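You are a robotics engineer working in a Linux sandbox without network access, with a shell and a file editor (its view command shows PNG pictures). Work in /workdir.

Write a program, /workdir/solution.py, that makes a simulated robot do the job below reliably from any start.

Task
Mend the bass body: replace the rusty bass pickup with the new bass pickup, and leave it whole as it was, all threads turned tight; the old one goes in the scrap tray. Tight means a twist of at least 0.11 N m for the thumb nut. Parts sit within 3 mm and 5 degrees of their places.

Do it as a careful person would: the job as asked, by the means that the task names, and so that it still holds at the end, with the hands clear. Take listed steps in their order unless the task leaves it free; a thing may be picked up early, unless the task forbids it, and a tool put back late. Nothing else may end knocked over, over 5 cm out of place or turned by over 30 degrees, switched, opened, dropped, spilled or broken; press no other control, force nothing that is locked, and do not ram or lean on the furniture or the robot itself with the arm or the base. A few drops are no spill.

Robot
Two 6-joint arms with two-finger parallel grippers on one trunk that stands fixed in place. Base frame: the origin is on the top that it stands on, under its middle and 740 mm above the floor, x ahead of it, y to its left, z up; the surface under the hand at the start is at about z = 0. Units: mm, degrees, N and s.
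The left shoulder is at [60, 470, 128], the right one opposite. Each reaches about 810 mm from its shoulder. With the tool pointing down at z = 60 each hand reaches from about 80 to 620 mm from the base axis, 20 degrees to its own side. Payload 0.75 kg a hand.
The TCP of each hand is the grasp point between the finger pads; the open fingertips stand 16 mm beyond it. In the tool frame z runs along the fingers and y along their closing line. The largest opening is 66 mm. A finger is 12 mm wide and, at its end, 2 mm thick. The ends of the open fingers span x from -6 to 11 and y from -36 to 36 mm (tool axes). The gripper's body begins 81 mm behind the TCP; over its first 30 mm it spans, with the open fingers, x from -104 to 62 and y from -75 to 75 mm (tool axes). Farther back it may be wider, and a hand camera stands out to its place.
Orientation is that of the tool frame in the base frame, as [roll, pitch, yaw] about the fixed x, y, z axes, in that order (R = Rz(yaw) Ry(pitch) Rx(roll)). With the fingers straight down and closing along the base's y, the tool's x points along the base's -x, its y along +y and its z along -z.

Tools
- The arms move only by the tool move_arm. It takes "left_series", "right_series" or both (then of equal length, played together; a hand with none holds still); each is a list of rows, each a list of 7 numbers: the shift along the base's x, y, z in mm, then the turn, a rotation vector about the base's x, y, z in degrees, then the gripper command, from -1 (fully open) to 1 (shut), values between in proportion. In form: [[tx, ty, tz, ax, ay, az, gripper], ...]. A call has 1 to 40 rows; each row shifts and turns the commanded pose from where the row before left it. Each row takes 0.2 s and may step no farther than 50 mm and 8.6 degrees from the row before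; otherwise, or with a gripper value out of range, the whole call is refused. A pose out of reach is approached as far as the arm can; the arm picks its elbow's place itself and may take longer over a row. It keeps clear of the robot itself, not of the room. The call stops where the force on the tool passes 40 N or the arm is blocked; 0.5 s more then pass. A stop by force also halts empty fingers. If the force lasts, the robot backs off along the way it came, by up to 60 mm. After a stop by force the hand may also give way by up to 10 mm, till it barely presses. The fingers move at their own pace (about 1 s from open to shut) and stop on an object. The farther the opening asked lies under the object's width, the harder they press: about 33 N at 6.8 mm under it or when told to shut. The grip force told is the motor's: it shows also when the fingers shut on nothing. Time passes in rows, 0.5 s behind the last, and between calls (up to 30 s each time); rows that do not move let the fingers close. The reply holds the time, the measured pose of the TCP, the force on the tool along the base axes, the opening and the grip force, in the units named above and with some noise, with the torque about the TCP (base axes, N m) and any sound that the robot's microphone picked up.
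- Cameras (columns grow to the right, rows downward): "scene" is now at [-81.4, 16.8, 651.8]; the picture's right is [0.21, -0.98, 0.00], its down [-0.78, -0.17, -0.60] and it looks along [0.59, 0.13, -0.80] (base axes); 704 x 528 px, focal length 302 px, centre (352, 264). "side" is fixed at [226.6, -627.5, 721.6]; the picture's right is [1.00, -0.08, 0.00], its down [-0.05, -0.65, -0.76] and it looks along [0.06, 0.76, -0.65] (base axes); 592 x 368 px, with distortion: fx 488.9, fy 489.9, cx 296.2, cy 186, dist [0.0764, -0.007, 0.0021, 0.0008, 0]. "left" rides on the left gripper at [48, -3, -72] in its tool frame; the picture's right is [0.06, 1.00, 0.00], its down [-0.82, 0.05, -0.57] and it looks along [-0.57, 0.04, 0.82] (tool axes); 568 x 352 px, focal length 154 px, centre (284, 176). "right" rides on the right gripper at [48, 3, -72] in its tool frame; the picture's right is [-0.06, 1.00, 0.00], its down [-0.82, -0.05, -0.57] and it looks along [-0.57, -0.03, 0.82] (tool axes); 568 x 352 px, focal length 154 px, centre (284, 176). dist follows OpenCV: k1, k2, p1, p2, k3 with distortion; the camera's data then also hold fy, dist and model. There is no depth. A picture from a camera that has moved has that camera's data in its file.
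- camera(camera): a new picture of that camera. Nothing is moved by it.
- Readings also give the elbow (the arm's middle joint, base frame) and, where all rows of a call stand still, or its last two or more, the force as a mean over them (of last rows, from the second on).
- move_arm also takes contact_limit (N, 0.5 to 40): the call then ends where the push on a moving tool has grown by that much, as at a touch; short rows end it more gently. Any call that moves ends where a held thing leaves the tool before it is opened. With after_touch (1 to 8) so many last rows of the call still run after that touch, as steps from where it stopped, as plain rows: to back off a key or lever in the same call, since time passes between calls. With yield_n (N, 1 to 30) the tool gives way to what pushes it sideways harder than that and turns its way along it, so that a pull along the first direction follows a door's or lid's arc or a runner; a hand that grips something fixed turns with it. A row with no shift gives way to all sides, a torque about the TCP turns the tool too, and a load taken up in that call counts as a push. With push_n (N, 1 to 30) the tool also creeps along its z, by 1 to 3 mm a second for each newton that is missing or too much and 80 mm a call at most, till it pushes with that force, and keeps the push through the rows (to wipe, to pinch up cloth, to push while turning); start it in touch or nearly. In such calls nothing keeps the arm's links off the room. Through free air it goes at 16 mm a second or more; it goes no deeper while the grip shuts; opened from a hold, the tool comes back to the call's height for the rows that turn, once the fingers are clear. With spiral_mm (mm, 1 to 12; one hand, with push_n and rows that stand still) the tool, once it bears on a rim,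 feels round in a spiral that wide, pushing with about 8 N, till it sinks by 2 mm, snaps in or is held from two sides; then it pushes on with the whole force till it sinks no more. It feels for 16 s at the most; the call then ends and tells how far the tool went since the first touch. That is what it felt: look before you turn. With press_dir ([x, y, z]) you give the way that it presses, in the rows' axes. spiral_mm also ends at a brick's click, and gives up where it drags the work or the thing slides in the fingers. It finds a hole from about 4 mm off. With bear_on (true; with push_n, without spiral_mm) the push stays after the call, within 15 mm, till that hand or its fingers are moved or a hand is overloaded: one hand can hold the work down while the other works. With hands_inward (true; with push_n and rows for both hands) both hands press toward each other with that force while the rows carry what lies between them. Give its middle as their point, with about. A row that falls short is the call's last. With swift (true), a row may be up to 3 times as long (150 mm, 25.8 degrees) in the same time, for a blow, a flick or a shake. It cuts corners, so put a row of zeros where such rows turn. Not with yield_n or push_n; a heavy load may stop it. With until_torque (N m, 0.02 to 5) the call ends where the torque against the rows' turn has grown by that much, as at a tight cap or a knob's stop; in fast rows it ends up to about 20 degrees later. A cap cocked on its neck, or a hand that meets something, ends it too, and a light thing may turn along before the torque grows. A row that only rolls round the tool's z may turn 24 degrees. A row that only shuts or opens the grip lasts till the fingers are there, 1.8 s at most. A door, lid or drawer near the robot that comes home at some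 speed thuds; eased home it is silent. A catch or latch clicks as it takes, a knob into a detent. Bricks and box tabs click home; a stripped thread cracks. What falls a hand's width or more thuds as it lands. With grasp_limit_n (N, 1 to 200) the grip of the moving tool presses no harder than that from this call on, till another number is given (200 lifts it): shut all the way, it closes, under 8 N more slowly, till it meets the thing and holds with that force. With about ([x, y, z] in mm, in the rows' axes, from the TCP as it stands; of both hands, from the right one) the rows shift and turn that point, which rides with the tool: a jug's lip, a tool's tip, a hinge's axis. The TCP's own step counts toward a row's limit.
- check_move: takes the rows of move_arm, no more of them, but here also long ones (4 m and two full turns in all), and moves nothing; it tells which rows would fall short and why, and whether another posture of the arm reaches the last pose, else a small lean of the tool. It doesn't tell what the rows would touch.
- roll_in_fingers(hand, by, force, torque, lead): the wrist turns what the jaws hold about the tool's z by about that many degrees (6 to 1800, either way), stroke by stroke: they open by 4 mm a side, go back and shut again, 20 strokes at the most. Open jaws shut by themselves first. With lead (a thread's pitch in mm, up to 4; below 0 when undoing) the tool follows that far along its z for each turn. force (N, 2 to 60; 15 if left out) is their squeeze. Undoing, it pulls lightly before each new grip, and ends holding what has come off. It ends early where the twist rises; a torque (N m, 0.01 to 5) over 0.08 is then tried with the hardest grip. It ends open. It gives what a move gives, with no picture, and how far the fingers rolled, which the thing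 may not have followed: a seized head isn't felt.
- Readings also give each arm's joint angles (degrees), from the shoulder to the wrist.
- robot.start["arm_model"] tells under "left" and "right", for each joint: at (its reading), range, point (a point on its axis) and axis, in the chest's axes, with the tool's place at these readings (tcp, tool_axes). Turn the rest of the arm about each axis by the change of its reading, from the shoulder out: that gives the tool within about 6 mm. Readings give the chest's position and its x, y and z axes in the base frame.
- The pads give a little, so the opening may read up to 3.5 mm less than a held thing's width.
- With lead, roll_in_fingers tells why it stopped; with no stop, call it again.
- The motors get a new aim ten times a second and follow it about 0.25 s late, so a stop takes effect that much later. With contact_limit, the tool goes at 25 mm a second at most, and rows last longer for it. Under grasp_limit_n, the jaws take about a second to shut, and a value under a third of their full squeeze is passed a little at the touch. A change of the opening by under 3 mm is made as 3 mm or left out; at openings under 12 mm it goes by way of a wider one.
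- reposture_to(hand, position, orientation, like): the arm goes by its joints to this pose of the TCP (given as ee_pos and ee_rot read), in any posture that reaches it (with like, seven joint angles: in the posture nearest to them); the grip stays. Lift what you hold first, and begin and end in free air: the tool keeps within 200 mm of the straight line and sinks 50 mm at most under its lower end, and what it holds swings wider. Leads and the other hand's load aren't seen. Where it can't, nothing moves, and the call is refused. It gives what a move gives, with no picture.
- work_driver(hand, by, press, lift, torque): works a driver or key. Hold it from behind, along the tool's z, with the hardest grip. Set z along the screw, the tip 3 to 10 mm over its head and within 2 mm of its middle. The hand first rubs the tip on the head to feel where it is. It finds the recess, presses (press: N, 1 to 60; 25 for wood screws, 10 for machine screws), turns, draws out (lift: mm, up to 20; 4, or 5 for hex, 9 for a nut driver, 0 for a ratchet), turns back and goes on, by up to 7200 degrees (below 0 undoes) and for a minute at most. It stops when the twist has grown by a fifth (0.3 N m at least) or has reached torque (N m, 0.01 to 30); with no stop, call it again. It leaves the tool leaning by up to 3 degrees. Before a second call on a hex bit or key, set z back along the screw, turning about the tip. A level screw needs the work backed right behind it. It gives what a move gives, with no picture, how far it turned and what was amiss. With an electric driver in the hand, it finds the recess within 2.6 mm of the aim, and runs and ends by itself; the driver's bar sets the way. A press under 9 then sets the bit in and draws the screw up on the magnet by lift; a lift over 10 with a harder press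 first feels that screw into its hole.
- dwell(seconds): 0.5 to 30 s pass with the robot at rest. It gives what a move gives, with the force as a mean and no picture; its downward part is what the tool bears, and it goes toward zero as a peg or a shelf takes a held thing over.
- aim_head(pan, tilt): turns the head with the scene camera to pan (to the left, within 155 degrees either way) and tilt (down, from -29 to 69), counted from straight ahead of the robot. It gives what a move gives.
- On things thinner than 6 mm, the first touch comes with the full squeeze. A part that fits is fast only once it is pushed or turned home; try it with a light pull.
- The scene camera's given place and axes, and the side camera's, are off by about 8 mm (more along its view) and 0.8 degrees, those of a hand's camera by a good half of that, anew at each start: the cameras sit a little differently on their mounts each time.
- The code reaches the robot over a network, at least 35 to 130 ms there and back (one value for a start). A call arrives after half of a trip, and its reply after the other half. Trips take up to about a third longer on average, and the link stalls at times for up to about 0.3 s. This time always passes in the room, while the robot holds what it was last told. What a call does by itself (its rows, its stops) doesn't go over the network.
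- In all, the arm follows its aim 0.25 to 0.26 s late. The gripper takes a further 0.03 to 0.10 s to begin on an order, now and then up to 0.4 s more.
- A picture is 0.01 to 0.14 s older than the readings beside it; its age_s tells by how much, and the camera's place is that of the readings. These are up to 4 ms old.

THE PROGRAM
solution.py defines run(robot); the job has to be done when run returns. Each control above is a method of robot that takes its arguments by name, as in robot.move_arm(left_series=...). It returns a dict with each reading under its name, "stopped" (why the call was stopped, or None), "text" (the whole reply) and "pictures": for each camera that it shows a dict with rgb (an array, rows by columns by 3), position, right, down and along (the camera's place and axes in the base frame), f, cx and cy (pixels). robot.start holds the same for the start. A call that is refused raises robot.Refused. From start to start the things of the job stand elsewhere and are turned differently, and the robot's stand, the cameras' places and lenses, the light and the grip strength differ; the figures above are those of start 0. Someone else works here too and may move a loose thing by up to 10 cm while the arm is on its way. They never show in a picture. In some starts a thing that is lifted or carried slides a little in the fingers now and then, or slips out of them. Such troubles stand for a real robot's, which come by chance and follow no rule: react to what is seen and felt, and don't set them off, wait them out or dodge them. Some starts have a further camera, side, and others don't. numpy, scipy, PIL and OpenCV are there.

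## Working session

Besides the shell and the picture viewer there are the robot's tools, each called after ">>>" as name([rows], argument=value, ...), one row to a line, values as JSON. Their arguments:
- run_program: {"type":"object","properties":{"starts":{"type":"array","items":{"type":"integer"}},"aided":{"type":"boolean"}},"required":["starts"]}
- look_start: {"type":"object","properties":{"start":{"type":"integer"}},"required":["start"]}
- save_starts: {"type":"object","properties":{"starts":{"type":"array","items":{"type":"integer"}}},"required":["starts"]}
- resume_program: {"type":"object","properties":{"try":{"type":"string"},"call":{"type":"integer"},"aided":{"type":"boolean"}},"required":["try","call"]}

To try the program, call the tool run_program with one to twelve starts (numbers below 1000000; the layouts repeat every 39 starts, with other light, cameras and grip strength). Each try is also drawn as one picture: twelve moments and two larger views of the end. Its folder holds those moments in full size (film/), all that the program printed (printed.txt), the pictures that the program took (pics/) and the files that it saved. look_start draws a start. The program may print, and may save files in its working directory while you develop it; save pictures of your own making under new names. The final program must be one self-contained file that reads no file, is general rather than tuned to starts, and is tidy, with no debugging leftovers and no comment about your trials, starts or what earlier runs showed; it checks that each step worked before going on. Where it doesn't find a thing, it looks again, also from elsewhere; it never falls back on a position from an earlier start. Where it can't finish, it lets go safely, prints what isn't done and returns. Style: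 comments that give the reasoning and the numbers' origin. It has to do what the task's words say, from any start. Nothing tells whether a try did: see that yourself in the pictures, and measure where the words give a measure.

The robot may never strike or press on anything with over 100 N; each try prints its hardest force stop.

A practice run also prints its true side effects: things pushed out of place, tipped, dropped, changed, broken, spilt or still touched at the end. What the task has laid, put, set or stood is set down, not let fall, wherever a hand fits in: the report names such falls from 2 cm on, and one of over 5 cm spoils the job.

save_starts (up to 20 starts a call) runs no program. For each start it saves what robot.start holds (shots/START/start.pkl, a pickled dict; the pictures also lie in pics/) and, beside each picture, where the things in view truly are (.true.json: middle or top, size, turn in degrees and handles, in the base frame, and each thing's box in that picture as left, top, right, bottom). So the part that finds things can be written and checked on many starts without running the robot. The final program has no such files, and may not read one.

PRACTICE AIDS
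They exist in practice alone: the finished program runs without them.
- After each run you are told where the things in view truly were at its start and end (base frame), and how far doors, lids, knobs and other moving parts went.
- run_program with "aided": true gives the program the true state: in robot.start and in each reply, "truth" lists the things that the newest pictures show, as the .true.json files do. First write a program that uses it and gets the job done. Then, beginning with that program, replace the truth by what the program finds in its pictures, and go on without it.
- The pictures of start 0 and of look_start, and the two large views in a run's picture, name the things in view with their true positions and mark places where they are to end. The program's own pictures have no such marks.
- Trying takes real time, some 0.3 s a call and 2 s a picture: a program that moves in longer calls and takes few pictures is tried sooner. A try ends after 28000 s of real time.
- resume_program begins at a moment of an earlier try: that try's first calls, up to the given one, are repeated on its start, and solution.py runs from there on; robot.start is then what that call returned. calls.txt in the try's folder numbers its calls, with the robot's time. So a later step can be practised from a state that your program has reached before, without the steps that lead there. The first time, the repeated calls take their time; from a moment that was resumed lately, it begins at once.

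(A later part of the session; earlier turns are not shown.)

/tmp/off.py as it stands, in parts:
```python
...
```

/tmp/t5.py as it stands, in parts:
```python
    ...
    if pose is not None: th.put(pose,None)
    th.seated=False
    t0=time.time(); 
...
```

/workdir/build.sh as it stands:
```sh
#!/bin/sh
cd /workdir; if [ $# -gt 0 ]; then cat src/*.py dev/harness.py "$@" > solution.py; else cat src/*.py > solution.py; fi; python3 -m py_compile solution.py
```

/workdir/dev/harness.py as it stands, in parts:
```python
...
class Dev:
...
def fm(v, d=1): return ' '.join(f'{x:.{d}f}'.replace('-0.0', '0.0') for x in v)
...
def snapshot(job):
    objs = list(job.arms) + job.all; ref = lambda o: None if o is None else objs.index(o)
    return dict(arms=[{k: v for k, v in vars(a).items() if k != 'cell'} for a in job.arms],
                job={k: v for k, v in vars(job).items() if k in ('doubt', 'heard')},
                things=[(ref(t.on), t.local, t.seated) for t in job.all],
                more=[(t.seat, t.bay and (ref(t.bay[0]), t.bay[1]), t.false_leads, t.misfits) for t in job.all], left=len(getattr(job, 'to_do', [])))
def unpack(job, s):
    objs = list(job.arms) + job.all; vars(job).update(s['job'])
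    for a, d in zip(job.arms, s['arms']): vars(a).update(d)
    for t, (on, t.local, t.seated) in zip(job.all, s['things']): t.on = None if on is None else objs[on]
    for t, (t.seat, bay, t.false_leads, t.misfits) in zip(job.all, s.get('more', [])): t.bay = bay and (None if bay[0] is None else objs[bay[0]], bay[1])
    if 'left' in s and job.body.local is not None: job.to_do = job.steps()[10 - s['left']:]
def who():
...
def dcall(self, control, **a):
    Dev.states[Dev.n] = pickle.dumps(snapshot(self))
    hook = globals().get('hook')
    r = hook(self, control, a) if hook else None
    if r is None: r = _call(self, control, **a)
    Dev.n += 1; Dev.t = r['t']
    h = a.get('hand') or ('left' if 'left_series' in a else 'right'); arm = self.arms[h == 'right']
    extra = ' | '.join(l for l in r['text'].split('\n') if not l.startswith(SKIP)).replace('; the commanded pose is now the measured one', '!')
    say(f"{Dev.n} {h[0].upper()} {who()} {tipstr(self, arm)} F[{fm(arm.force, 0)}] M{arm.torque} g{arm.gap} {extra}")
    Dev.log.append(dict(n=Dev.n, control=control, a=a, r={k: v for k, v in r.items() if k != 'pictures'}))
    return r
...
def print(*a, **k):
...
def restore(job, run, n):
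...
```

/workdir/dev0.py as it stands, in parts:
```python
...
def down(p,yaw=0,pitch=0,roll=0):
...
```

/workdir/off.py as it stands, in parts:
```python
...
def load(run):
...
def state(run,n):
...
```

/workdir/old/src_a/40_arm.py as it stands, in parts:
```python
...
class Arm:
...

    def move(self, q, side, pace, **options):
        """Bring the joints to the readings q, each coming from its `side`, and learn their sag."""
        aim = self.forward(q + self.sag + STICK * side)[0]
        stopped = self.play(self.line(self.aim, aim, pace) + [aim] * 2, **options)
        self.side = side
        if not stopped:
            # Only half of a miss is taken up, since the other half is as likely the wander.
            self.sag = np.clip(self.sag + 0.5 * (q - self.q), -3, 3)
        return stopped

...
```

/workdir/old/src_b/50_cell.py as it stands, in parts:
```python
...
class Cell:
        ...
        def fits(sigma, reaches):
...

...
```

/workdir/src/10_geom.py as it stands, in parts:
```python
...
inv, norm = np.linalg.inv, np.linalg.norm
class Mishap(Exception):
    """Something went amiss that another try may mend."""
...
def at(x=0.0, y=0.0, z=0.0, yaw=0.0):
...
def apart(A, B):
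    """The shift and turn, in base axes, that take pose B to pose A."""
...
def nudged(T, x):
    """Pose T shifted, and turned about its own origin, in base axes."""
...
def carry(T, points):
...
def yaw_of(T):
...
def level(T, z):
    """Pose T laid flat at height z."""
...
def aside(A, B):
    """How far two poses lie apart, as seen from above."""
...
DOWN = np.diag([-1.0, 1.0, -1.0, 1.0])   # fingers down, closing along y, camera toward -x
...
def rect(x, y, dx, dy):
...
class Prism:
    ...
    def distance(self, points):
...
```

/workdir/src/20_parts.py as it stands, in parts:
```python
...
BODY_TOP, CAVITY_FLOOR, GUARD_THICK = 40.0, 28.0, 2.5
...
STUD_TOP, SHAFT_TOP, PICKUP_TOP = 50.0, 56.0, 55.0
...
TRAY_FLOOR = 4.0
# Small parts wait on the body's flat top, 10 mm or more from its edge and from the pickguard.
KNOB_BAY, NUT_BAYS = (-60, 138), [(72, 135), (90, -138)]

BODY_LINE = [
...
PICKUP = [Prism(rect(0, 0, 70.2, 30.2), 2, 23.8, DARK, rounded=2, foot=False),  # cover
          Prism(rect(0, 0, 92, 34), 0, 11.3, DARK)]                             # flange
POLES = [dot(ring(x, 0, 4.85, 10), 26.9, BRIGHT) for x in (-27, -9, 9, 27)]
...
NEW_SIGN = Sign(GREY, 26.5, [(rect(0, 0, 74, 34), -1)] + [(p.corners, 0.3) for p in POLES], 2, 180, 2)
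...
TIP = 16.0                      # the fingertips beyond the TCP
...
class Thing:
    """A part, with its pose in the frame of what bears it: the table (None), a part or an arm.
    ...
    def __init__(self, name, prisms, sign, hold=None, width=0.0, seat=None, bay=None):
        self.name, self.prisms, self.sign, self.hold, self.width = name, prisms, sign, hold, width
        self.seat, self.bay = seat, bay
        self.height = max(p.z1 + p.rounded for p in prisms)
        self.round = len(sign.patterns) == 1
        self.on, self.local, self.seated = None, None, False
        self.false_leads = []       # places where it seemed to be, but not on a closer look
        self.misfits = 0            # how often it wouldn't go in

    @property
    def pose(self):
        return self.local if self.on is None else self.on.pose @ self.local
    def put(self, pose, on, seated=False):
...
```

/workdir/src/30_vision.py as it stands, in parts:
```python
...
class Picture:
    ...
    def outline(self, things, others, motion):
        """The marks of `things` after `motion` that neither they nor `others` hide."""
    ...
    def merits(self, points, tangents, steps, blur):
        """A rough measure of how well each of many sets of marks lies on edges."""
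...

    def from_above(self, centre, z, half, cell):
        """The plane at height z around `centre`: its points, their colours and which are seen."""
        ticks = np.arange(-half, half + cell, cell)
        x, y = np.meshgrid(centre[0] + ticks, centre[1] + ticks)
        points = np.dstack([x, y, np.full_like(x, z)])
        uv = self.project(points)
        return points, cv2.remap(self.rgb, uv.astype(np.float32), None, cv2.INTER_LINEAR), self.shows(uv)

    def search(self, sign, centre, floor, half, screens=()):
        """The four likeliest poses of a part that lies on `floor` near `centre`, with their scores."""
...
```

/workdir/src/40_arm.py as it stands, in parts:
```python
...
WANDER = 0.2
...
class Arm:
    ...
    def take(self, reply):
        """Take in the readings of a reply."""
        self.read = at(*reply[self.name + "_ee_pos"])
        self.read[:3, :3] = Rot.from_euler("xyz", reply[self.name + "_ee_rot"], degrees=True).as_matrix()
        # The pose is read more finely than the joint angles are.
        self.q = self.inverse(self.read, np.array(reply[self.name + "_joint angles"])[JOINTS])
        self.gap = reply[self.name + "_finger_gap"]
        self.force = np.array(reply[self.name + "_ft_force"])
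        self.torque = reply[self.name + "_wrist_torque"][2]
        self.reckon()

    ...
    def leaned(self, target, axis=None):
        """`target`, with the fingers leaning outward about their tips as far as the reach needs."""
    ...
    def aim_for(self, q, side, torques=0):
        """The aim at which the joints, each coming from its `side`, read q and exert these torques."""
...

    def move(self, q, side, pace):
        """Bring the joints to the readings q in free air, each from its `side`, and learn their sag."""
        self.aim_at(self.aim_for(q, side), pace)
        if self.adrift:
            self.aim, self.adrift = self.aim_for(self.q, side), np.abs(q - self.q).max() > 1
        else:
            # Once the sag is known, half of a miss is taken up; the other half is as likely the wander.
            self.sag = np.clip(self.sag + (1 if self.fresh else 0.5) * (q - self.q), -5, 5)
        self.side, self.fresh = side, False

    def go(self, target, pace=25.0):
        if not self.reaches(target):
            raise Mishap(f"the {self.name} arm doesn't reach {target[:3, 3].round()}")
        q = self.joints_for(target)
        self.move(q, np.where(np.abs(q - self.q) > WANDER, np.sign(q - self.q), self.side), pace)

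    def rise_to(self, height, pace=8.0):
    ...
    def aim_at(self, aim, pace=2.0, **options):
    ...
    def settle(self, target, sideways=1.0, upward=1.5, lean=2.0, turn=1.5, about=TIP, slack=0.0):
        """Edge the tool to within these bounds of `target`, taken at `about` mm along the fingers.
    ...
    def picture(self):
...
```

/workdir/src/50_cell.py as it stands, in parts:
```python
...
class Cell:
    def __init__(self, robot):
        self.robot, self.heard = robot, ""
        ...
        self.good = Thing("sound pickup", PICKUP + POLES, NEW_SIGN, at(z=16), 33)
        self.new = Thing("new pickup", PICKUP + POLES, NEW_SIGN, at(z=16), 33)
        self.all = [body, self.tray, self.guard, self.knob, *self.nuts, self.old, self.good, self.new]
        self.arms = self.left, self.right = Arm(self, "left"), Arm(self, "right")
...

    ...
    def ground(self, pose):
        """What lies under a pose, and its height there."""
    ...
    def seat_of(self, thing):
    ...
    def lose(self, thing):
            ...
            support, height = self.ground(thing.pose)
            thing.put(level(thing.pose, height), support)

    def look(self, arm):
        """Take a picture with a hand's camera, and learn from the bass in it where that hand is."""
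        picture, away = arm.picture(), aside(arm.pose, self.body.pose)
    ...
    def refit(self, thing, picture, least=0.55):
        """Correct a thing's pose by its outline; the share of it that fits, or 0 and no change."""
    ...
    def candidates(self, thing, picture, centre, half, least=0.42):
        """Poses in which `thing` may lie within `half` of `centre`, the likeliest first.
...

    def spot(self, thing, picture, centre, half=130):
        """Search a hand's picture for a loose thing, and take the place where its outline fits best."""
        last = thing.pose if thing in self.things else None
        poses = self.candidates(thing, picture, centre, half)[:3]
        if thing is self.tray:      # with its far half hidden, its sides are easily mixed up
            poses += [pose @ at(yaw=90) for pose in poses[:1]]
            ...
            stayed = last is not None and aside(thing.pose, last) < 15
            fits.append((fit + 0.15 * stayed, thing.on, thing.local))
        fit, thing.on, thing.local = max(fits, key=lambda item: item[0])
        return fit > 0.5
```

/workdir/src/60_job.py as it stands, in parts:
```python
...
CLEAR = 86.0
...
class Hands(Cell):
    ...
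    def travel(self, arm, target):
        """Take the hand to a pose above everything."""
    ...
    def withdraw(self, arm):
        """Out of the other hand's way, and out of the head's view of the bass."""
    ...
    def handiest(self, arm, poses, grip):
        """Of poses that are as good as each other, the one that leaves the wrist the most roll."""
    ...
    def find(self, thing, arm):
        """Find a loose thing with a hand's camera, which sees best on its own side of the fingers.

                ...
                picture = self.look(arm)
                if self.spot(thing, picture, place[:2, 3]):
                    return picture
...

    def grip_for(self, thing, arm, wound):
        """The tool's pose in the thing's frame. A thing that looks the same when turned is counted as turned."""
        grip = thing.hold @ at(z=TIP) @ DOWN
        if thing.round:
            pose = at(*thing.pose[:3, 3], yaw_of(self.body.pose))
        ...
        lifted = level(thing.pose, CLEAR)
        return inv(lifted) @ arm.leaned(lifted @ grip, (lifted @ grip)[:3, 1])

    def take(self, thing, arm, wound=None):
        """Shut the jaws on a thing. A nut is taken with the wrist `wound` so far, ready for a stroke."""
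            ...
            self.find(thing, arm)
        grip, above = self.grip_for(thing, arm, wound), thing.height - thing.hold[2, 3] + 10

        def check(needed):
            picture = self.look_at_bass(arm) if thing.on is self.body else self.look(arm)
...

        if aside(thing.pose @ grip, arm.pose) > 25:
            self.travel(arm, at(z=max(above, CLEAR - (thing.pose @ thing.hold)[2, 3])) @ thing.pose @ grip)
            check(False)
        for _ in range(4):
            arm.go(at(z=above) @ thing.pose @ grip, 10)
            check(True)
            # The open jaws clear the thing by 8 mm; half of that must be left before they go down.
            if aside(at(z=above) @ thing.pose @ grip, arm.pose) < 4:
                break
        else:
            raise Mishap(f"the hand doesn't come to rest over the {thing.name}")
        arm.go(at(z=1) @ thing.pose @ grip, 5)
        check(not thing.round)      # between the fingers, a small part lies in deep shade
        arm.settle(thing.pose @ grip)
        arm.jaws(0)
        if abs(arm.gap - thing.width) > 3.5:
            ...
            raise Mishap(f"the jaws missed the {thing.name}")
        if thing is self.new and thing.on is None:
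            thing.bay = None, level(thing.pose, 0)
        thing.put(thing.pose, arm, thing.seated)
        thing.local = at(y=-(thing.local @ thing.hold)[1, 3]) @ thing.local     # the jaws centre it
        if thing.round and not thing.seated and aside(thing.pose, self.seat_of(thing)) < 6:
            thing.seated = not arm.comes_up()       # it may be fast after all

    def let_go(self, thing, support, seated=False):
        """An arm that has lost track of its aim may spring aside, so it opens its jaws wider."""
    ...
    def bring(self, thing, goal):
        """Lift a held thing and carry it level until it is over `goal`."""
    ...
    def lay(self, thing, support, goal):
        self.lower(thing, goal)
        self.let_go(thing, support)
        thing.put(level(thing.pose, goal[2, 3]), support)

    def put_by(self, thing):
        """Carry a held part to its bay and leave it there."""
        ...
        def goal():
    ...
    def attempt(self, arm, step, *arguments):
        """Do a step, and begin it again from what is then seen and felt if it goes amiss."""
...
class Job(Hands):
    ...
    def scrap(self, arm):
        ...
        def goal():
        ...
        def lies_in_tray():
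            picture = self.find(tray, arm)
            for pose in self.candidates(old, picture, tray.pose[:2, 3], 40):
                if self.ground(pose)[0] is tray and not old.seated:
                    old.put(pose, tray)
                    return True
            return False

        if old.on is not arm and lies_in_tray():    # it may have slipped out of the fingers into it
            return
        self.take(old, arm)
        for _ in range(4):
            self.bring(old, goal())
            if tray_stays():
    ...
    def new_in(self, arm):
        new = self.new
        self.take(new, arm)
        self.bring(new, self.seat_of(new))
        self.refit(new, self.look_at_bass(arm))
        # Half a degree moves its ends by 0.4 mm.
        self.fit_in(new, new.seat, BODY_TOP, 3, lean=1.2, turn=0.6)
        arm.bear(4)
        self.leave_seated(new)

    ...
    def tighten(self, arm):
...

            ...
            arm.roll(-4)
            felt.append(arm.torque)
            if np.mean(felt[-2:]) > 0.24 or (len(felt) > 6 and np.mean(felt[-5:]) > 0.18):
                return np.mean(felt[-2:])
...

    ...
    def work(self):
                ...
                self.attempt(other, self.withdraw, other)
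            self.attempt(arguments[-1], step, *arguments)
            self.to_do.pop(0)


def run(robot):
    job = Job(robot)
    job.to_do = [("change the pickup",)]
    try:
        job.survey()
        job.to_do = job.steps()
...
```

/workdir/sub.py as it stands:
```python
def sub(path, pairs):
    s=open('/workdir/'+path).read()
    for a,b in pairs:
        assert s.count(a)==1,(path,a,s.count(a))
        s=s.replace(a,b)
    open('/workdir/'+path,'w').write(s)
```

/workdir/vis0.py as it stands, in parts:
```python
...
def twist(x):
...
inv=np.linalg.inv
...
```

View /workdir/v/a.png

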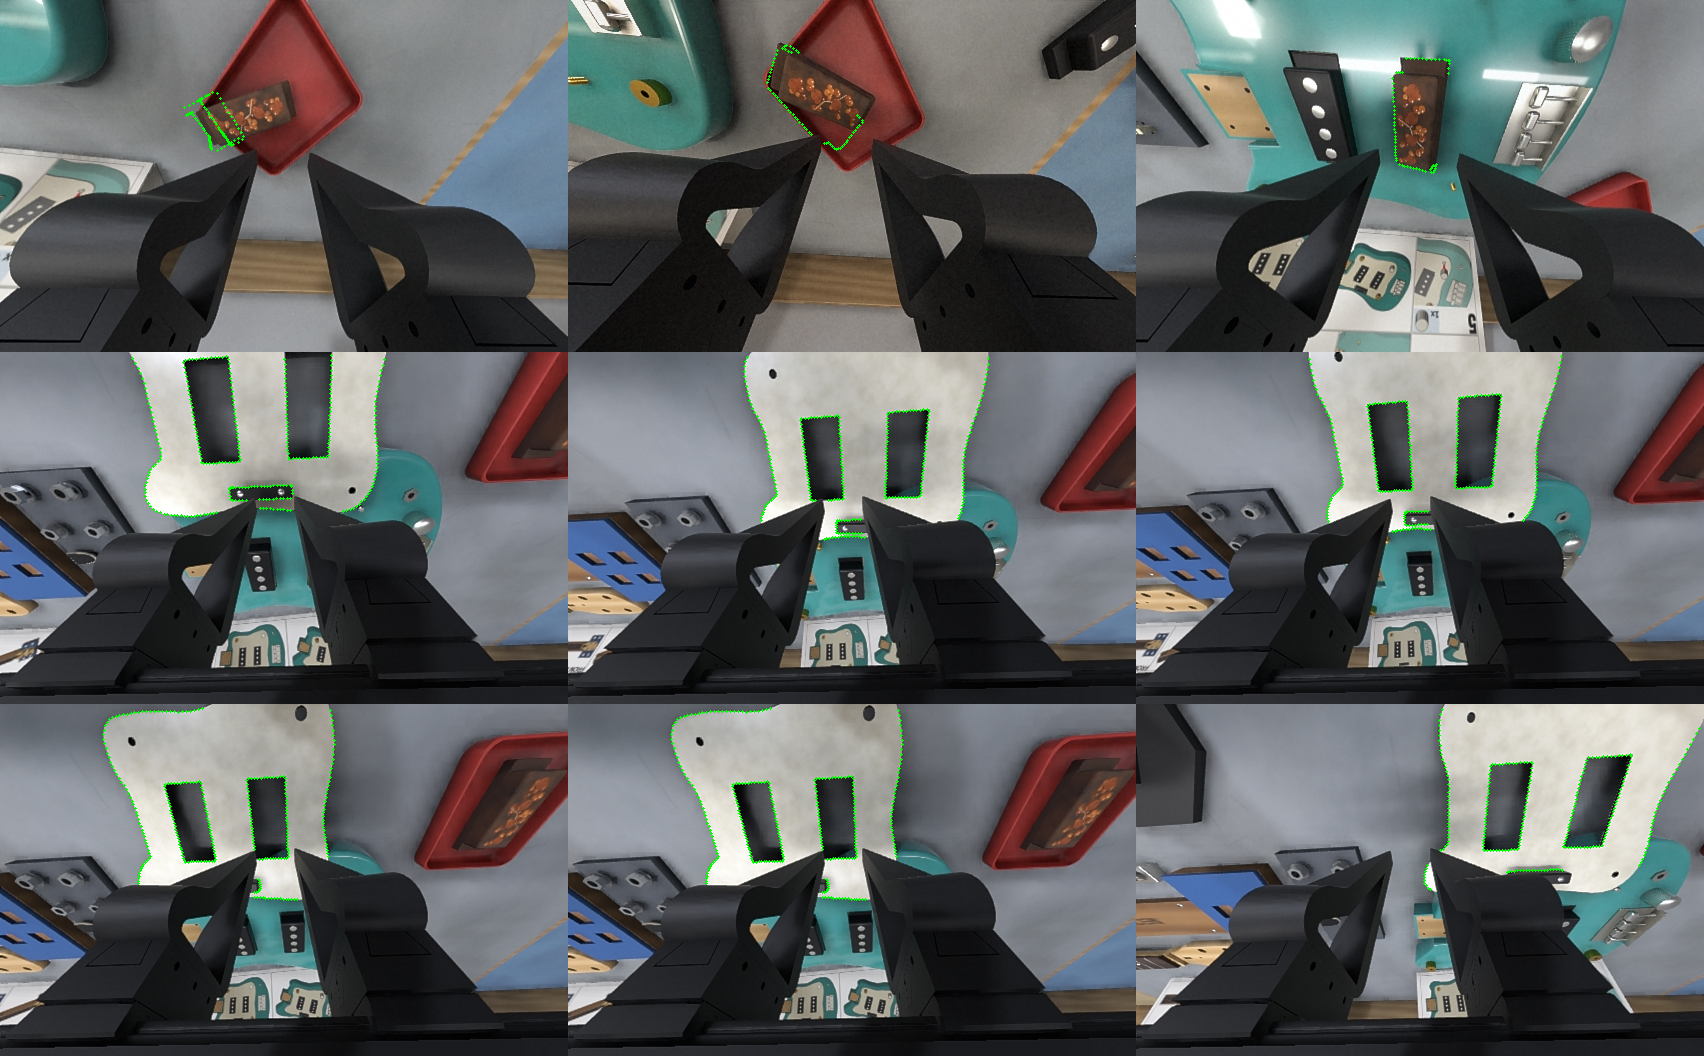

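```bash
cd /workdir && sed -i 's/    th.seated=False/    th.seated=False\n    if key=="old": th.prisms=[Prism(rect(0, 0, 70.2, 30.2), 2, 23.8, [.7,.4,0], rounded=2, foot=False),Prism(rect(0, 0, 92, 34), 0, 11.3, [.7,.4,0])]; th.put(pose,None); print("level fit",j.refit(th,P,.2),fm(tw(th.pose))); th.put(pose,None)/; s/^   (.034_start31.,372.*$/   ("033_start15",0,"old",None),("033_start16",0,"old",None),("033_start17",0,"old",None),("033_start18",0,"old",None),("033_start19",0,"old",None),("033_start20",0,"old",None)):\n    if not n:\n        import re; l=[l for l in open(f"runs\/{run}\/trace.txt") if re.search(r"cand rusty pickup \\[",l)][-1]; n=int(l.split()[0]); pose=at(*map(float,l.split("[")[1].split("]")[0].split()))/' /tmp/t5.py && python3 /tmp/t5.py
```

```text
[351] level fit 0.0 485.0 258.0 4.0 0.0 0.0 112.0
[351] 034_start26 350 0 m 23.6 fit 0.46 481.2 257.9 22.0 tilt 7 yaw 107 [([479.0, 263.0, 28.0], -160.0, 14)] 0.4s
[351] 034_start26 350 1 m 24.9 fit 0.50 481.8 259.3 24.9 tilt 13 yaw 109 [([479.0, 263.0, 28.0], -160.0, 14)] 0.9s
[331] level fit 0.41379310344827586 400.0 246.8 13.4 1.8 3.5 67.7
[331] 034_start30 330 0 m 25.7 fit 0.45 408.9 238.0 17.1 tilt 16 yaw 46 [([398.0, 251.0, 28.0], -24.0, 13)] 0.7s
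[331] 034_start30 330 1 m 25.5 fit 0.48 407.8 241.9 26.0 tilt 27 yaw 54 [([398.0, 251.0, 28.0], -24.0, 13)] 1.1s
[325] level fit 0.5185185185185185 333.4 7.7 37.2 0.1 -0.4 -0.1
[325] 034_start26 324 0 m 19.7 fit 0.26 334.1 3.5 37.5 tilt 47 yaw 10 [([334.0, 8.0, 47.0], -90.0, 22)] 0.6s
[325] 034_start26 324 1 m 16.1 fit 0.00 326.6 9.9 26.4 tilt 83 yaw 23 [([334.0, 8.0, 47.0], -90.0, 22)] 1.3s
[282] level fit 0.6091954022988506 242.3 290.8 3.6 0.0 1.4 145.0
[282] 033_start15 281 0 m 20.1 fit 0.52 247.4 329.1 1.8 tilt 12 yaw 140 [([242.0, 291.0, 18.0], -124.0, 0)] 0.6s
[282] 033_start15 281 1 m 22.1 fit 0.42 245.9 321.1 16.0 tilt 16 yaw 138 [([242.0, 291.0, 18.0], -124.0, 0)] 1.1s
[292] level fit 0.5652173913043478 252.5 247.0 7.6 -0.4 -0.7 1.5
[292] 033_start16 291 0 m 21.8 fit 0.46 268.0 273.7 16.7 tilt 11 yaw 5 [([250.0, 245.0, 18.0], -88.0, 0)] 0.7s
[292] 033_start16 291 1 m 22.1 fit 0.45 277.3 276.8 1.0 tilt 13 yaw 2 [([250.0, 245.0, 18.0], -88.0, 0)] 1.1s
[303] level fit 0.5543478260869565 106.8 148.0 6.1 -0.1 7.2 6.3
[303] 033_start17 302 0 m 21.8 fit 0.50 123.4 124.2 14.6 tilt 7 yaw 5 [([105.0, 149.0, 18.0], -84.0, 0)] 0.7s
[303] 033_start17 302 1 m 29.5 fit 0.46 110.8 122.9 39.5 tilt 22 yaw 2 [([105.0, 149.0, 18.0], -84.0, 0)] 1.0s
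[294] level fit 0.5542168674698795 340.5 265.9 2.3 0.0 0.5 148.2
[294] 033_start18 293 0 m 28.5 fit 0.47 344.6 289.8 34.1 tilt 27 yaw 138 [([342.0, 265.0, 18.0], -122.0, 0)] 0.6s
[294] 033_start18 293 1 m 21.7 fit 0.51 342.7 287.6 31.3 tilt 19 yaw 140 [([342.0, 265.0, 18.0], -122.0, 0)] 1.3s
[304] level fit 0.75 349.3 304.3 3.7 -0.2 2.3 -1.4
[304] 033_start19 303 0 m 27.4 fit 0.51 340.9 301.5 28.6 tilt 8 yaw -1 [([348.0, 300.0, 18.0], -92.0, 0)] 0.8s
[304] 033_start19 303 1 m 29.3 fit 0.48 339.8 334.0 26.3 tilt 23 yaw 3 [([348.0, 300.0, 18.0], -92.0, 0)] 1.4s
[306] level fit 0.6666666666666666 81.6 190.5 6.4 11.2 -1.0 170.2
[306] 033_start20 305 0 m 21.3 fit 0.49 108.2 212.5 10.8 tilt 8 yaw 167 [([81.0, 186.0, 18.0], -100.0, 0)] 0.6s
[306] 033_start20 305 1 m 23.9 fit 0.47 111.5 210.4 3.3 tilt 7 yaw 169 [([81.0, 186.0, 18.0], -100.0, 0)] 1.1s
```

View /workdir/v/a.png

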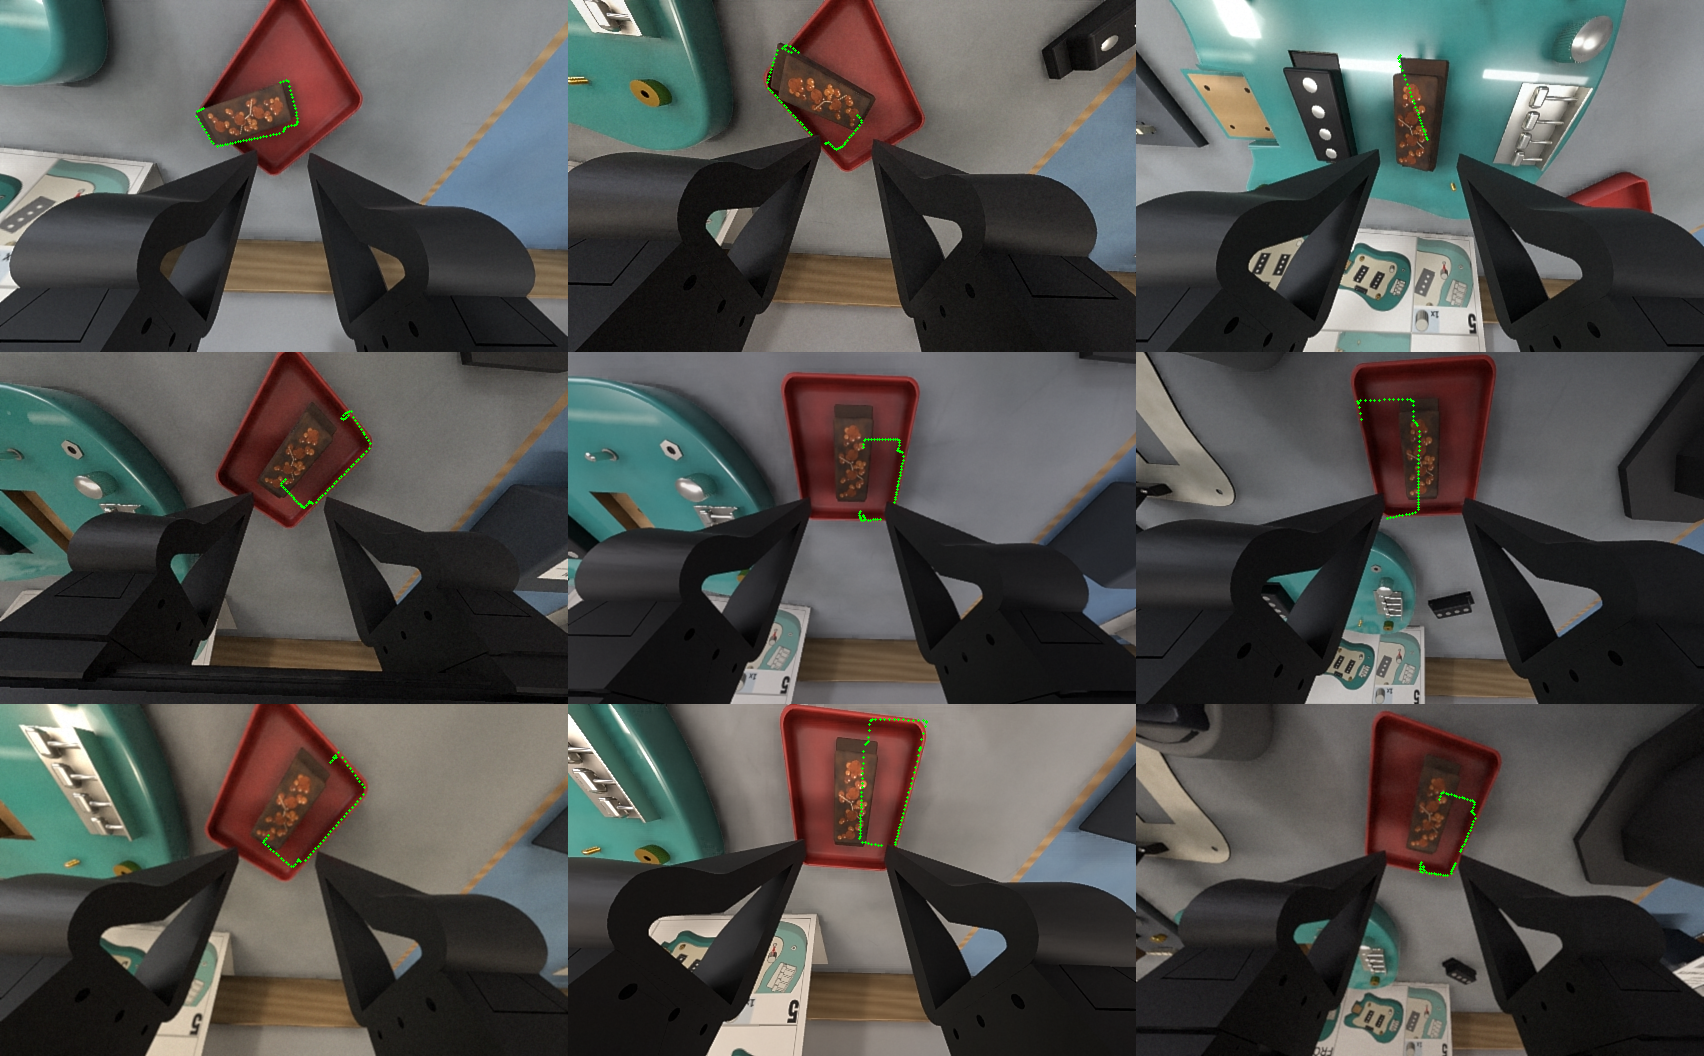

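```bash
cd /workdir && python3 - <<'E'
from sub import sub
sub('src/20_parts.py',[
("""KNOB_BAY, NUT_BAYS = (-60, 138), [(72, 135), (90, -138)]
""","""KNOB_BAY, NUT_BAYS, PICKUP_BAY = (-60, 138), [(72, 135), (90, -138)], (-75, -4)
"""),
("""# Small parts wait on the body's flat top, 10 mm or more from its edge and from the pickguard.
""","""# Parts wait on the body's flat top, the small ones 10 mm or more from its edge and from the pickguard.
"""),
("""        self.misfits = 0            # how often it wouldn't go in
""","""        self.misfits = 0            # how often it wouldn't go in
        self.fallen = False         # it has slipped out of the fingers, and may lean on something
        self.slant = 0.0            # how far the hand must lean sideways to get at it
"""),
])
sub('src/40_arm.py',[
("""        self.torque = reply[self.name + "_wrist_torque"][2]
""","""        self.torque = np.array(reply[self.name + "_wrist_torque"])
"""),
("""    def move(self, q, side, pace):
        \"\"\"Bring the joints to the readings q in free air, each from its `side`, and learn their sag.\"\"\"
        self.aim_at(self.aim_for(q, side), pace)
""","""    def move(self, q, side, pace, **options):
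        \"\"\"Bring the joints to the readings q in free air, each from its `side`, and learn their sag.\"\"\"
        if self.aim_at(self.aim_for(q, side), pace, **options):
            return True
"""),
("""        self.side, self.fresh = side, False

    def go(self, target, pace=25.0):
""","""        self.side, self.fresh = side, False
        return False

    def go(self, target, pace=25.0, **options):
"""),
("""        self.move(q, np.where(np.abs(q - self.q) > WANDER, np.sign(q - self.q), self.side), pace)
""","""        side = np.where(np.abs(q - self.q) > WANDER, np.sign(q - self.q), self.side)
        return self.move(q, side, pace, **options)
"""),
])
sub('src/30_vision.py',[
("""    def from_above(self, centre, z, half, cell):
""","""    def tumble(self, thing, others):
        \"\"\"The pose, tilted or not, in which a thing fits best near its own: random tries that close in.\"\"\"
        points, tangents, steps = self.outline([thing], others, np.eye(4))
        origin, best, dice = thing.pose[:3, 3], np.zeros((1, 6)), np.random.default_rng(0)
        for blur, spread in zip((5, 4, 3, 2, 1.5), 0.5 ** np.arange(5)) if len(points) > 30 else ():
            tries = dice.normal(dice.choice(best, 3000), spread * np.repeat([thing.sign.radius / 4, 12], 3))
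            tries[:, 2] = np.clip(origin[2] + tries[:, 2], 0, PICKUP_TOP) - origin[2]
            turns = Rot.from_rotvec(tries[:, 3:], degrees=True).inv().as_matrix()
            moved = (points - origin) @ turns + origin + tries[:, None, :3]
            best = tries[np.argsort(-self.merits(moved, tangents @ turns, steps, blur))[:20]]
        return nudged(thing.pose, best[0])

    def from_above(self, centre, z, half, cell):
"""),
])
sub('src/50_cell.py',[
("""        self.new = Thing("new pickup", PICKUP + POLES, NEW_SIGN, at(z=16), 33)
""","""        self.new = Thing("new pickup", PICKUP + POLES, NEW_SIGN, at(z=16), 33,
                         bay=(body, at(*PICKUP_BAY, BODY_TOP, 90)))
"""),
("""            thing.put(level(thing.pose, height), support)

    def look(""","""            thing.put(level(thing.pose, height), support)
            thing.fallen = True

    def look("""),
("""    def spot(self, thing, picture, centre, half=130):
        \"\"\"Search a hand's picture for a loose thing, and take the place where its outline fits best.\"\"\"
        last = thing.pose if thing in self.things else None
        poses = self.candidates(thing, picture, centre, half)[:3]
""","""    def spot(self, thing, picture, place):
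        \"\"\"Search a hand's picture for a loose thing near a place, and take the pose that fits best.\"\"\"
        last = thing.pose if thing in self.things else None
        poses = self.candidates(thing, picture, place[:2, 3], 130)[:3]
"""),
("""            fits.append((fit + 0.15 * stayed, thing.on, thing.local))
""","""            fits.append((fit + 0.15 * stayed, thing.on, thing.local))
        for pose in poses[:1] + [place] if thing.fallen and not thing.round else ():
            thing.put(pose, self.ground(pose)[0])
            for _ in range(2):
                thing.put(picture.tumble(thing, self.things), thing.on)
            # With so much freedom, half of the outline fits nearly anywhere.
            if thing.pose[2, 2] > np.cos(np.radians(40)):
                fits.append((self.refit(thing, picture, 0.7), thing.on, thing.local))
"""),
])
sub('src/60_job.py',[
("""                if self.spot(thing, picture, place[:2, 3]):""","""                if self.spot(thing, picture, place):"""),
("""        \"\"\"The tool's pose in the thing's frame. A thing that looks the same when turned is counted as turned.\"\"\"
        grip = thing.hold @ at(z=TIP) @ DOWN
""","""        \"\"\"The tool's pose in the thing's frame, and the way that it comes down from.

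        A thing that looks the same when turned is counted as turned.
        \"\"\"
        hold = thing.hold @ twist([0, 0, -abs(thing.slant) / 7, thing.slant, 0, 0])     # for the higher finger
        grip = hold @ at(z=TIP) @ DOWN
"""),
("""        return inv(lifted) @ arm.leaned(lifted @ grip, (lifted @ grip)[:3, 1])
""","""        return inv(lifted) @ arm.leaned(lifted @ grip, (lifted @ grip)[:3, 1]), hold[:3, 2]
"""),
("""        grip, above = self.grip_for(thing, arm, wound), thing.height - thing.hold[2, 3] + 10

""","""        grip, way = self.grip_for(thing, arm, wound)
        above = thing.height - thing.hold[2, 3] + 10 + abs(thing.slant) / 3

        def over(height):
            return thing.pose @ at(*way * height) @ grip

        def descend(height, pace):
            \"\"\"Nothing is known of what stands beside a part that is off the body, so the hand feels its way.\"\"\"
            if arm.go(over(height), pace, **({} if thing.on is self.body else {"contact_limit": 15})):
                if thing in (self.old, self.new):       # the torque tells which finger has touched
                    thing.slant = 20 * np.sign(arm.torque @ thing.pose[:3, 0])
                raise Mishap(f"something stands in the way to the {thing.name}")

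"""),
("""        if aside(thing.pose @ grip, arm.pose) > 25:
            self.travel(arm, at(z=max(above, CLEAR - (thing.pose @ thing.hold)[2, 3])) @ thing.pose @ grip)
            check(False)
        for _ in range(4):
            arm.go(at(z=above) @ thing.pose @ grip, 10)
            check(True)
            # The open jaws clear the thing by 8 mm; half of that must be left before they go down.
            if aside(at(z=above) @ thing.pose @ grip, arm.pose) < 4:
                break
""","""        if aside(over(0), arm.pose) > 25 or norm(apart(over(0), arm.pose)[3:]) > 20:
            self.travel(arm, over(max(above, CLEAR - (thing.pose @ thing.hold)[2, 3])))
            check(False)
        for _ in range(4):
            descend(above, 10)
            check(True)
            # The open jaws clear the thing by 8 mm; half of that must be left before they go down.
            if aside(over(above), arm.pose) < 4:
                break
"""),
("""        arm.go(at(z=1) @ thing.pose @ grip, 5)
""","""        descend(1, 5)
"""),
("""        arm.settle(thing.pose @ grip)
""","""        arm.settle(over(0))
"""),
("""        if thing is self.new and thing.on is None:
            thing.bay = None, level(thing.pose, 0)
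        thing.put(thing.pose, arm, thing.seated)
        thing.local = at(y=-(thing.local @ thing.hold)[1, 3]) @ thing.local     # the jaws centre it
""","""        thing.put(thing.pose, arm, thing.seated)
        thing.local = at(y=-(thing.local @ thing.hold)[1, 3]) @ thing.local     # the jaws centre it
        thing.fallen = False
"""),
("""        self.let_go(thing, support)
        thing.put(level(thing.pose, goal[2, 3]), support)
""","""        self.let_go(thing, support)
        thing.put(level(thing.pose, goal[2, 3]), support)
        thing.slant = 0.0
"""),
("""            picture = self.find(tray, arm)
            for pose in self.candidates(old, picture, tray.pose[:2, 3], 40):
                if self.ground(pose)[0] is tray and not old.seated:
                    old.put(pose, tray)
                    return True
            return False
""","""            picture = self.find(tray, arm)
            for pose in self.candidates(old, picture, tray.pose[:2, 3], 40):
                corners = carry(inv(tray.pose) @ pose, np.pad(rect(0, 0, 88, 30), [(0, 0), (0, 1)]))
                inside = tray.prisms[0].distance(corners) <= 0
                if inside.any() and not (old.seated and old.on is self.body):
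                    # With one end on the rim it lies 10 mm higher. Its outline is too faint against
                    # the tray to be fitted, so it counts as seated where its colour shows it.
                    pose = picture.search(old.sign, pose[:2, 3], TRAY_FLOOR + 10 * (not inside.all()), 0)[0][1]
                    old.put(self.handiest(arm, [pose, pose @ at(yaw=180)], DOWN), tray, True)
                    return inside.all()
            return False
"""),
("""        self.take(new, arm)
        self.bring(new, self.seat_of(new))
""","""        self.take(new, arm)
        if new.slant:       # taken aslant, it sits askew in the fingers
            self.put_by(new)
            self.take(new, arm)
        self.bring(new, self.seat_of(new))
"""),
("""            felt.append(arm.torque)
""","""            felt.append(arm.torque[2])
"""),
("""            self.attempt(arguments[-1], step, *arguments)
            self.to_do.pop(0)
""","""            try:
                self.attempt(arguments[-1], step, *arguments)
            except Trouble:
                # A rusty pickup that has gone astray needn't keep the bass in pieces; it is tried again last.
                if step != self.scrap or self.old.on not in (None, self.tray) or len(self.to_do) == 1:
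                    raise
                self.to_do.append(self.to_do[0])
            self.to_do.pop(0)
"""),
])
sub('dev/harness.py',[("M{arm.torque} g","M{arm.torque[2]} g"),
("t.false_leads, t.misfits) for t in job.all], left=","t.false_leads, t.misfits) for t in job.all], x=[(t.fallen, t.slant) for t in job.all], left="),
("    if 'left' in s and","    for t, (t.fallen, t.slant) in zip(job.all, s.get('x', [])): pass\n    if 'left' in s and"),
])
E
./build.sh dev/none.py; cat dev/r.py; cat > /tmp/t6.py <<'E'
import sys; sys.path.insert(0,'/workdir')
from off import *
import time,io
Dev.out=io.StringIO()
def truth(run,n,name):
    e=[e for e in load(run)['log'] if e['n']==n][0]
    return [(t['centre'],t['yaw'],t['tilt']) for t in e['truth'] if t['name']==name]
for run,n,key,pose in (('034_start26',324,'old',None),('034_start31',372,'guard',None),('034_start31',377,'guard',at(178,-60,0,0)),('034_start31',384,'guard',at(160,0)),('034_start30',379,'new',None),('034_start30',348,'new',None)):
    j,arm,P=state(run,n); th=getattr(j,key); th.fallen=True; t0=time.time()
    ok=j.spot(th,P,th.pose if pose is None else pose); T=th.pose
    print(run,n,ok,fm(T[:3,3]),'tilt %.0f'%np.degrees(np.arccos(T[2,2])),'yaw %.0f'%yaw_of(T),truth(run,n,dict(old='rusty bass pickup',guard='bass pickguard',new='bass pickup')[key]),'%.1fs'%(time.time()-t0))
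# corners test on the tray
import re
for run in ['034_start26','034_start30','034_start27','034_start28','034_start31']+['033_start%d'%s for s in range(15,25)]:
    ls=[l for l in open(f"runs/{run}/trace.txt") if re.search(r"cand rusty pickup \[",l)]
    if not ls: continue
    n=int(ls[-1].split()[0]); j,arm,P=state(run,n); j.spot(j.tray,P,j.tray.pose); tray=j.tray; old=j.old
    for pose in j.candidates(old,P,tray.pose[:2,3],40):
        corners = carry(inv(tray.pose) @ pose, np.pad(rect(0, 0, 88, 30), [(0, 0), (0, 1)]))
        inside = tray.prisms[0].distance(corners) <= 0
        p2=P.search(old.sign, pose[:2, 3], TRAY_FLOOR + 10 * (not inside.all()), 0)[0][1]
        print(run,n,inside*1,fm((np.abs(corners[:,:2])-[54,64]).max(0)),fm(p2[:3,3],0),'%.0f'%yaw_of(p2),truth(run,n,'rusty bass pickup'))
E
python3 /tmp/t6.py
```

```text
def exp(j,L,R):
    restore(j,'028_start0',244); j.work()
[325] 034_start26 324 True 333.4 10.5 35.4 tilt 7 yaw -0 [([334.0, 8.0, 47.0], -90.0, 22)] 3.4s
[373] 034_start31 372 True 162.4 -48.1 27.0 tilt 16 yaw -1 [([155.0, -59.0, 33.0], -90.0, 16)] 4.9s
[378] 034_start31 377 True 162.1 -48.3 27.3 tilt 16 yaw -1 [([155.0, -59.0, 33.0], -90.0, 16)] 5.6s
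[385] 034_start31 384 True 162.8 -49.9 26.4 tilt 16 yaw -0 [([155.0, -59.0, 33.0], -90.0, 16)] 5.5s
[380] 034_start30 379 True 258.6 530.4 -0.3 tilt 1 yaw 144 [([334.0, -70.0, 42.0], -90.0, 0), ([254.0, 533.0, 14.0], -125.0, 0)] 4.5s
[349] 034_start30 348 False 327.2 484.9 0.1 tilt 1 yaw -39 [([334.0, -70.0, 42.0], -90.0, 0), ([239.0, 517.0, 14.0], -129.0, 0)] 2.7s
[351] 034_start26 350 [0 1 1 1] -5.6 9.8 481 261 14 112 [([479.0, 263.0, 28.0], -160.0, 14)]
[331] 034_start30 330 [1 1 1 1] -5.2 -1.0 404 249 4 68 [([398.0, 251.0, 28.0], -24.0, 13)]
[295] 034_start28 294 [1 1 1 1] -32.2 -17.9 276 314 4 38 [([273.0, 315.0, 18.0], -50.0, 0)]
[321] 034_start31 320 [1 1 1 1] -31.6 -19.1 167 244 4 0 [([175.0, 242.0, 18.0], -91.0, 0)]
[282] 033_start15 281 [1 1 1 1] -32.7 -13.7 241 291 4 150 [([242.0, 291.0, 18.0], -124.0, 0)]
[292] 033_start16 291 [1 1 1 1] -36.4 -18.3 254 247 4 0 [([250.0, 245.0, 18.0], -88.0, 0)]
[303] 033_start17 302 [1 1 1 1] -31.0 -13.8 106 148 4 7 [([105.0, 149.0, 18.0], -84.0, 0)]
[294] 033_start18 293 [1 1 1 1] -34.3 -14.3 340 265 4 150 [([342.0, 265.0, 18.0], -122.0, 0)]
[304] 033_start19 303 [1 1 1 1] -34.6 -14.7 349 304 4 0 [([348.0, 300.0, 18.0], -92.0, 0)]
[306] 033_start20 305 [1 1 1 1] -28.5 -17.4 84 191 4 165 [([81.0, 186.0, 18.0], -100.0, 0)]
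[309] 033_start21 308 [1 1 1 1] -38.5 -18.2 450 264 4 38 [([449.0, 268.0, 18.0], -52.0, 0)]
[303] 033_start22 302 [1 1 1 1] -33.8 -18.7 156 282 4 23 [([153.0, 283.0, 18.0], -65.0, 0)]
[301] 033_start23 300 [1 1 1 1] -36.5 -15.1 405 267 4 120 [([411.0, 264.0, 18.0], -148.0, 0)]
[294] 033_start24 293 [1 1 1 1] -36.5 -16.5 326 257 4 75 [([319.0, 255.0, 18.0], 172.0, 0)]
```

```bash
cd /workdir && python3 - <<'E'
from sub import sub
sub('src/60_job.py',[
("""                corners = carry(inv(tray.pose) @ pose, np.pad(rect(0, 0, 88, 30), [(0, 0), (0, 1)]))
                inside = tray.prisms[0].distance(corners) <= 0
                if inside.any() and not (old.seated and old.on is self.body):
                    # With one end on the rim it lies 10 mm higher. Its outline is too faint against
                    # the tray to be fitted, so it counts as seated where its colour shows it.
                    pose = picture.search(old.sign, pose[:2, 3], TRAY_FLOOR + 10 * (not inside.all()), 0)[0][1]
                    old.put(self.handiest(arm, [pose, pose @ at(yaw=180)], DOWN), tray, True)
                    return inside.all()
            return False
""","""                corners = carry(inv(tray.pose) @ pose, np.pad(rect(0, 0, 96, 38), [(0, 0), (0, 1)]))
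                inside = tray.prisms[0].distance(corners) <= 0
                if inside.any() and not (old.seated and old.on is self.body):
                    # If it may lie on the rim, it is taken again, just above the rim. Its outline is too
                    # faint against the tray to be fitted, so it counts as seated where its colour shows it.
                    pose = picture.search(old.sign, pose[:2, 3], 10, 15)[0][1]
                    old.put(self.handiest(arm, [pose, pose @ at(yaw=180)], DOWN), tray, True)
                    return inside.all()
            return False
"""),
])
E
grep -n "^37[5-7] " runs/034_start30/calls.txt | cut -c1-150; sed -n 374,378p runs/034_start30/calls.txt | cut -c1-120
cat > dev/r.py <<'E'
def exp(j,L,R):
    restore(j,'034_start30',377); j.new.fallen=True; j.new.bay=(j.body, at(*PICKUP_BAY, BODY_TOP, 90))
    j.attempt(L, j.new_in, L)
    j.old.fallen=True
    j.attempt(L, j.scrap, L)
    j.withdraw(L)
E
./build.sh dev/r.py
```

```text
375:375 679.9 s move_arm
376:376 681.9 s move_arm
377:377 683.5 s move_arm
374 676.3 s move_arm
375 679.9 s move_arm
376 681.9 s move_arm
377 683.5 s move_arm
378 685.7 s move_arm
```

>>> resume_program(try="034_start30", call=377, aided=true)

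```text
start 30: the program ran to its end; ended at 1005 s after 166 calls; force stops 0; side effects: bass guard is still touched; picture: runs/035_start30/film.png
truly, at the start (base frame, mm): bass pickguard middle [326.0, -40.0, 49.0], turned -90.0 degrees; bass pickup middle [335.0, -70.0, 42.0], turned -90.0 degrees; bass pickup middle [323.0, 487.0, 14.0], turned -129.0 degrees; thumb nut middle [403.0, 51.0, 48.0], turned -90.0 degrees; thumb nut middle [263.0, -107.0, 48.0], turned -90.0 degrees; volume knob middle [253.0, 43.0, 53.0], turned -90.0 degrees; rusty bass pickup middle [335.0, 10.0, 42.0], turned -90.0 degrees; scrap tray top [403.0, 273.0, 4.0], turned -49.0 degrees; bass body middle [336.0, -23.0, 27.0], turned -90.0 degrees; scrap tray middle [403.0, 273.0, 12.0], turned -49.0 degrees; bass body leaflet middle [601.0, -101.0, 139.0], turned -99.0 degrees; string retainer middle [321.0, -275.0, 14.0], turned 180.0 degrees; bushing nut middle [275.0, -275.0, 20.0], turned -90.0 degrees; bushing nut middle [225.0, -275.0, 20.0], turned -90.0 degrees; string nut middle [365.0, -305.0, 18.0], turned 0.0 degrees; parts board middle [295.0, -305.0, 10.0], turned -90.0 degrees
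truly, at the end (base frame, mm): bass pickguard middle [80.0, -250.0, 93.0], turned -90.0 degrees; bass pickup middle [334.0, -70.0, 42.0], turned -90.0 degrees; bass pickup middle [333.0, 11.0, 42.0], turned 90.0 degrees; thumb nut middle [406.0, 109.0, 46.0], turned -130.0 degrees; thumb nut middle [424.0, -167.0, 46.0], turned 68.0 degrees; volume knob middle [272.0, 108.0, 50.0], turned -90.0 degrees; rusty bass pickup middle [401.0, 274.0, 18.0], turned 133.0 degrees; scrap tray top [404.0, 272.0, 4.0], turned -49.0 degrees; bushing nut middle [225.0, -275.0, 20.0], turned -90.0 degrees; bushing nut middle [225.0, -330.0, 20.0], turned -90.0 degrees; bushing nut middle [275.0, -275.0, 20.0], turned -90.0 degrees; bushing nut middle [275.0, -330.0, 20.0], turned -90.0 degrees; parts board middle [295.0, -305.0, 10.0], turned -90.0 degrees; string retainer middle [321.0, -275.0, 14.0], turned 180.0 degrees; truss rod cover middle [321.0, -329.0, 17.0], turned -90.0 degrees; string nut middle [365.0, -305.0, 18.0], turned 0.0 degrees
[382] something stands in the way to the new pickup; trying again
[402] the jaws missed the new pickup; trying again
[415] the jaws missed the new pickup; trying again
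[429] the jaws missed the new pickup; trying again
[443] the jaws missed the new pickup; trying again
[458] the jaws missed the new pickup; trying again
```

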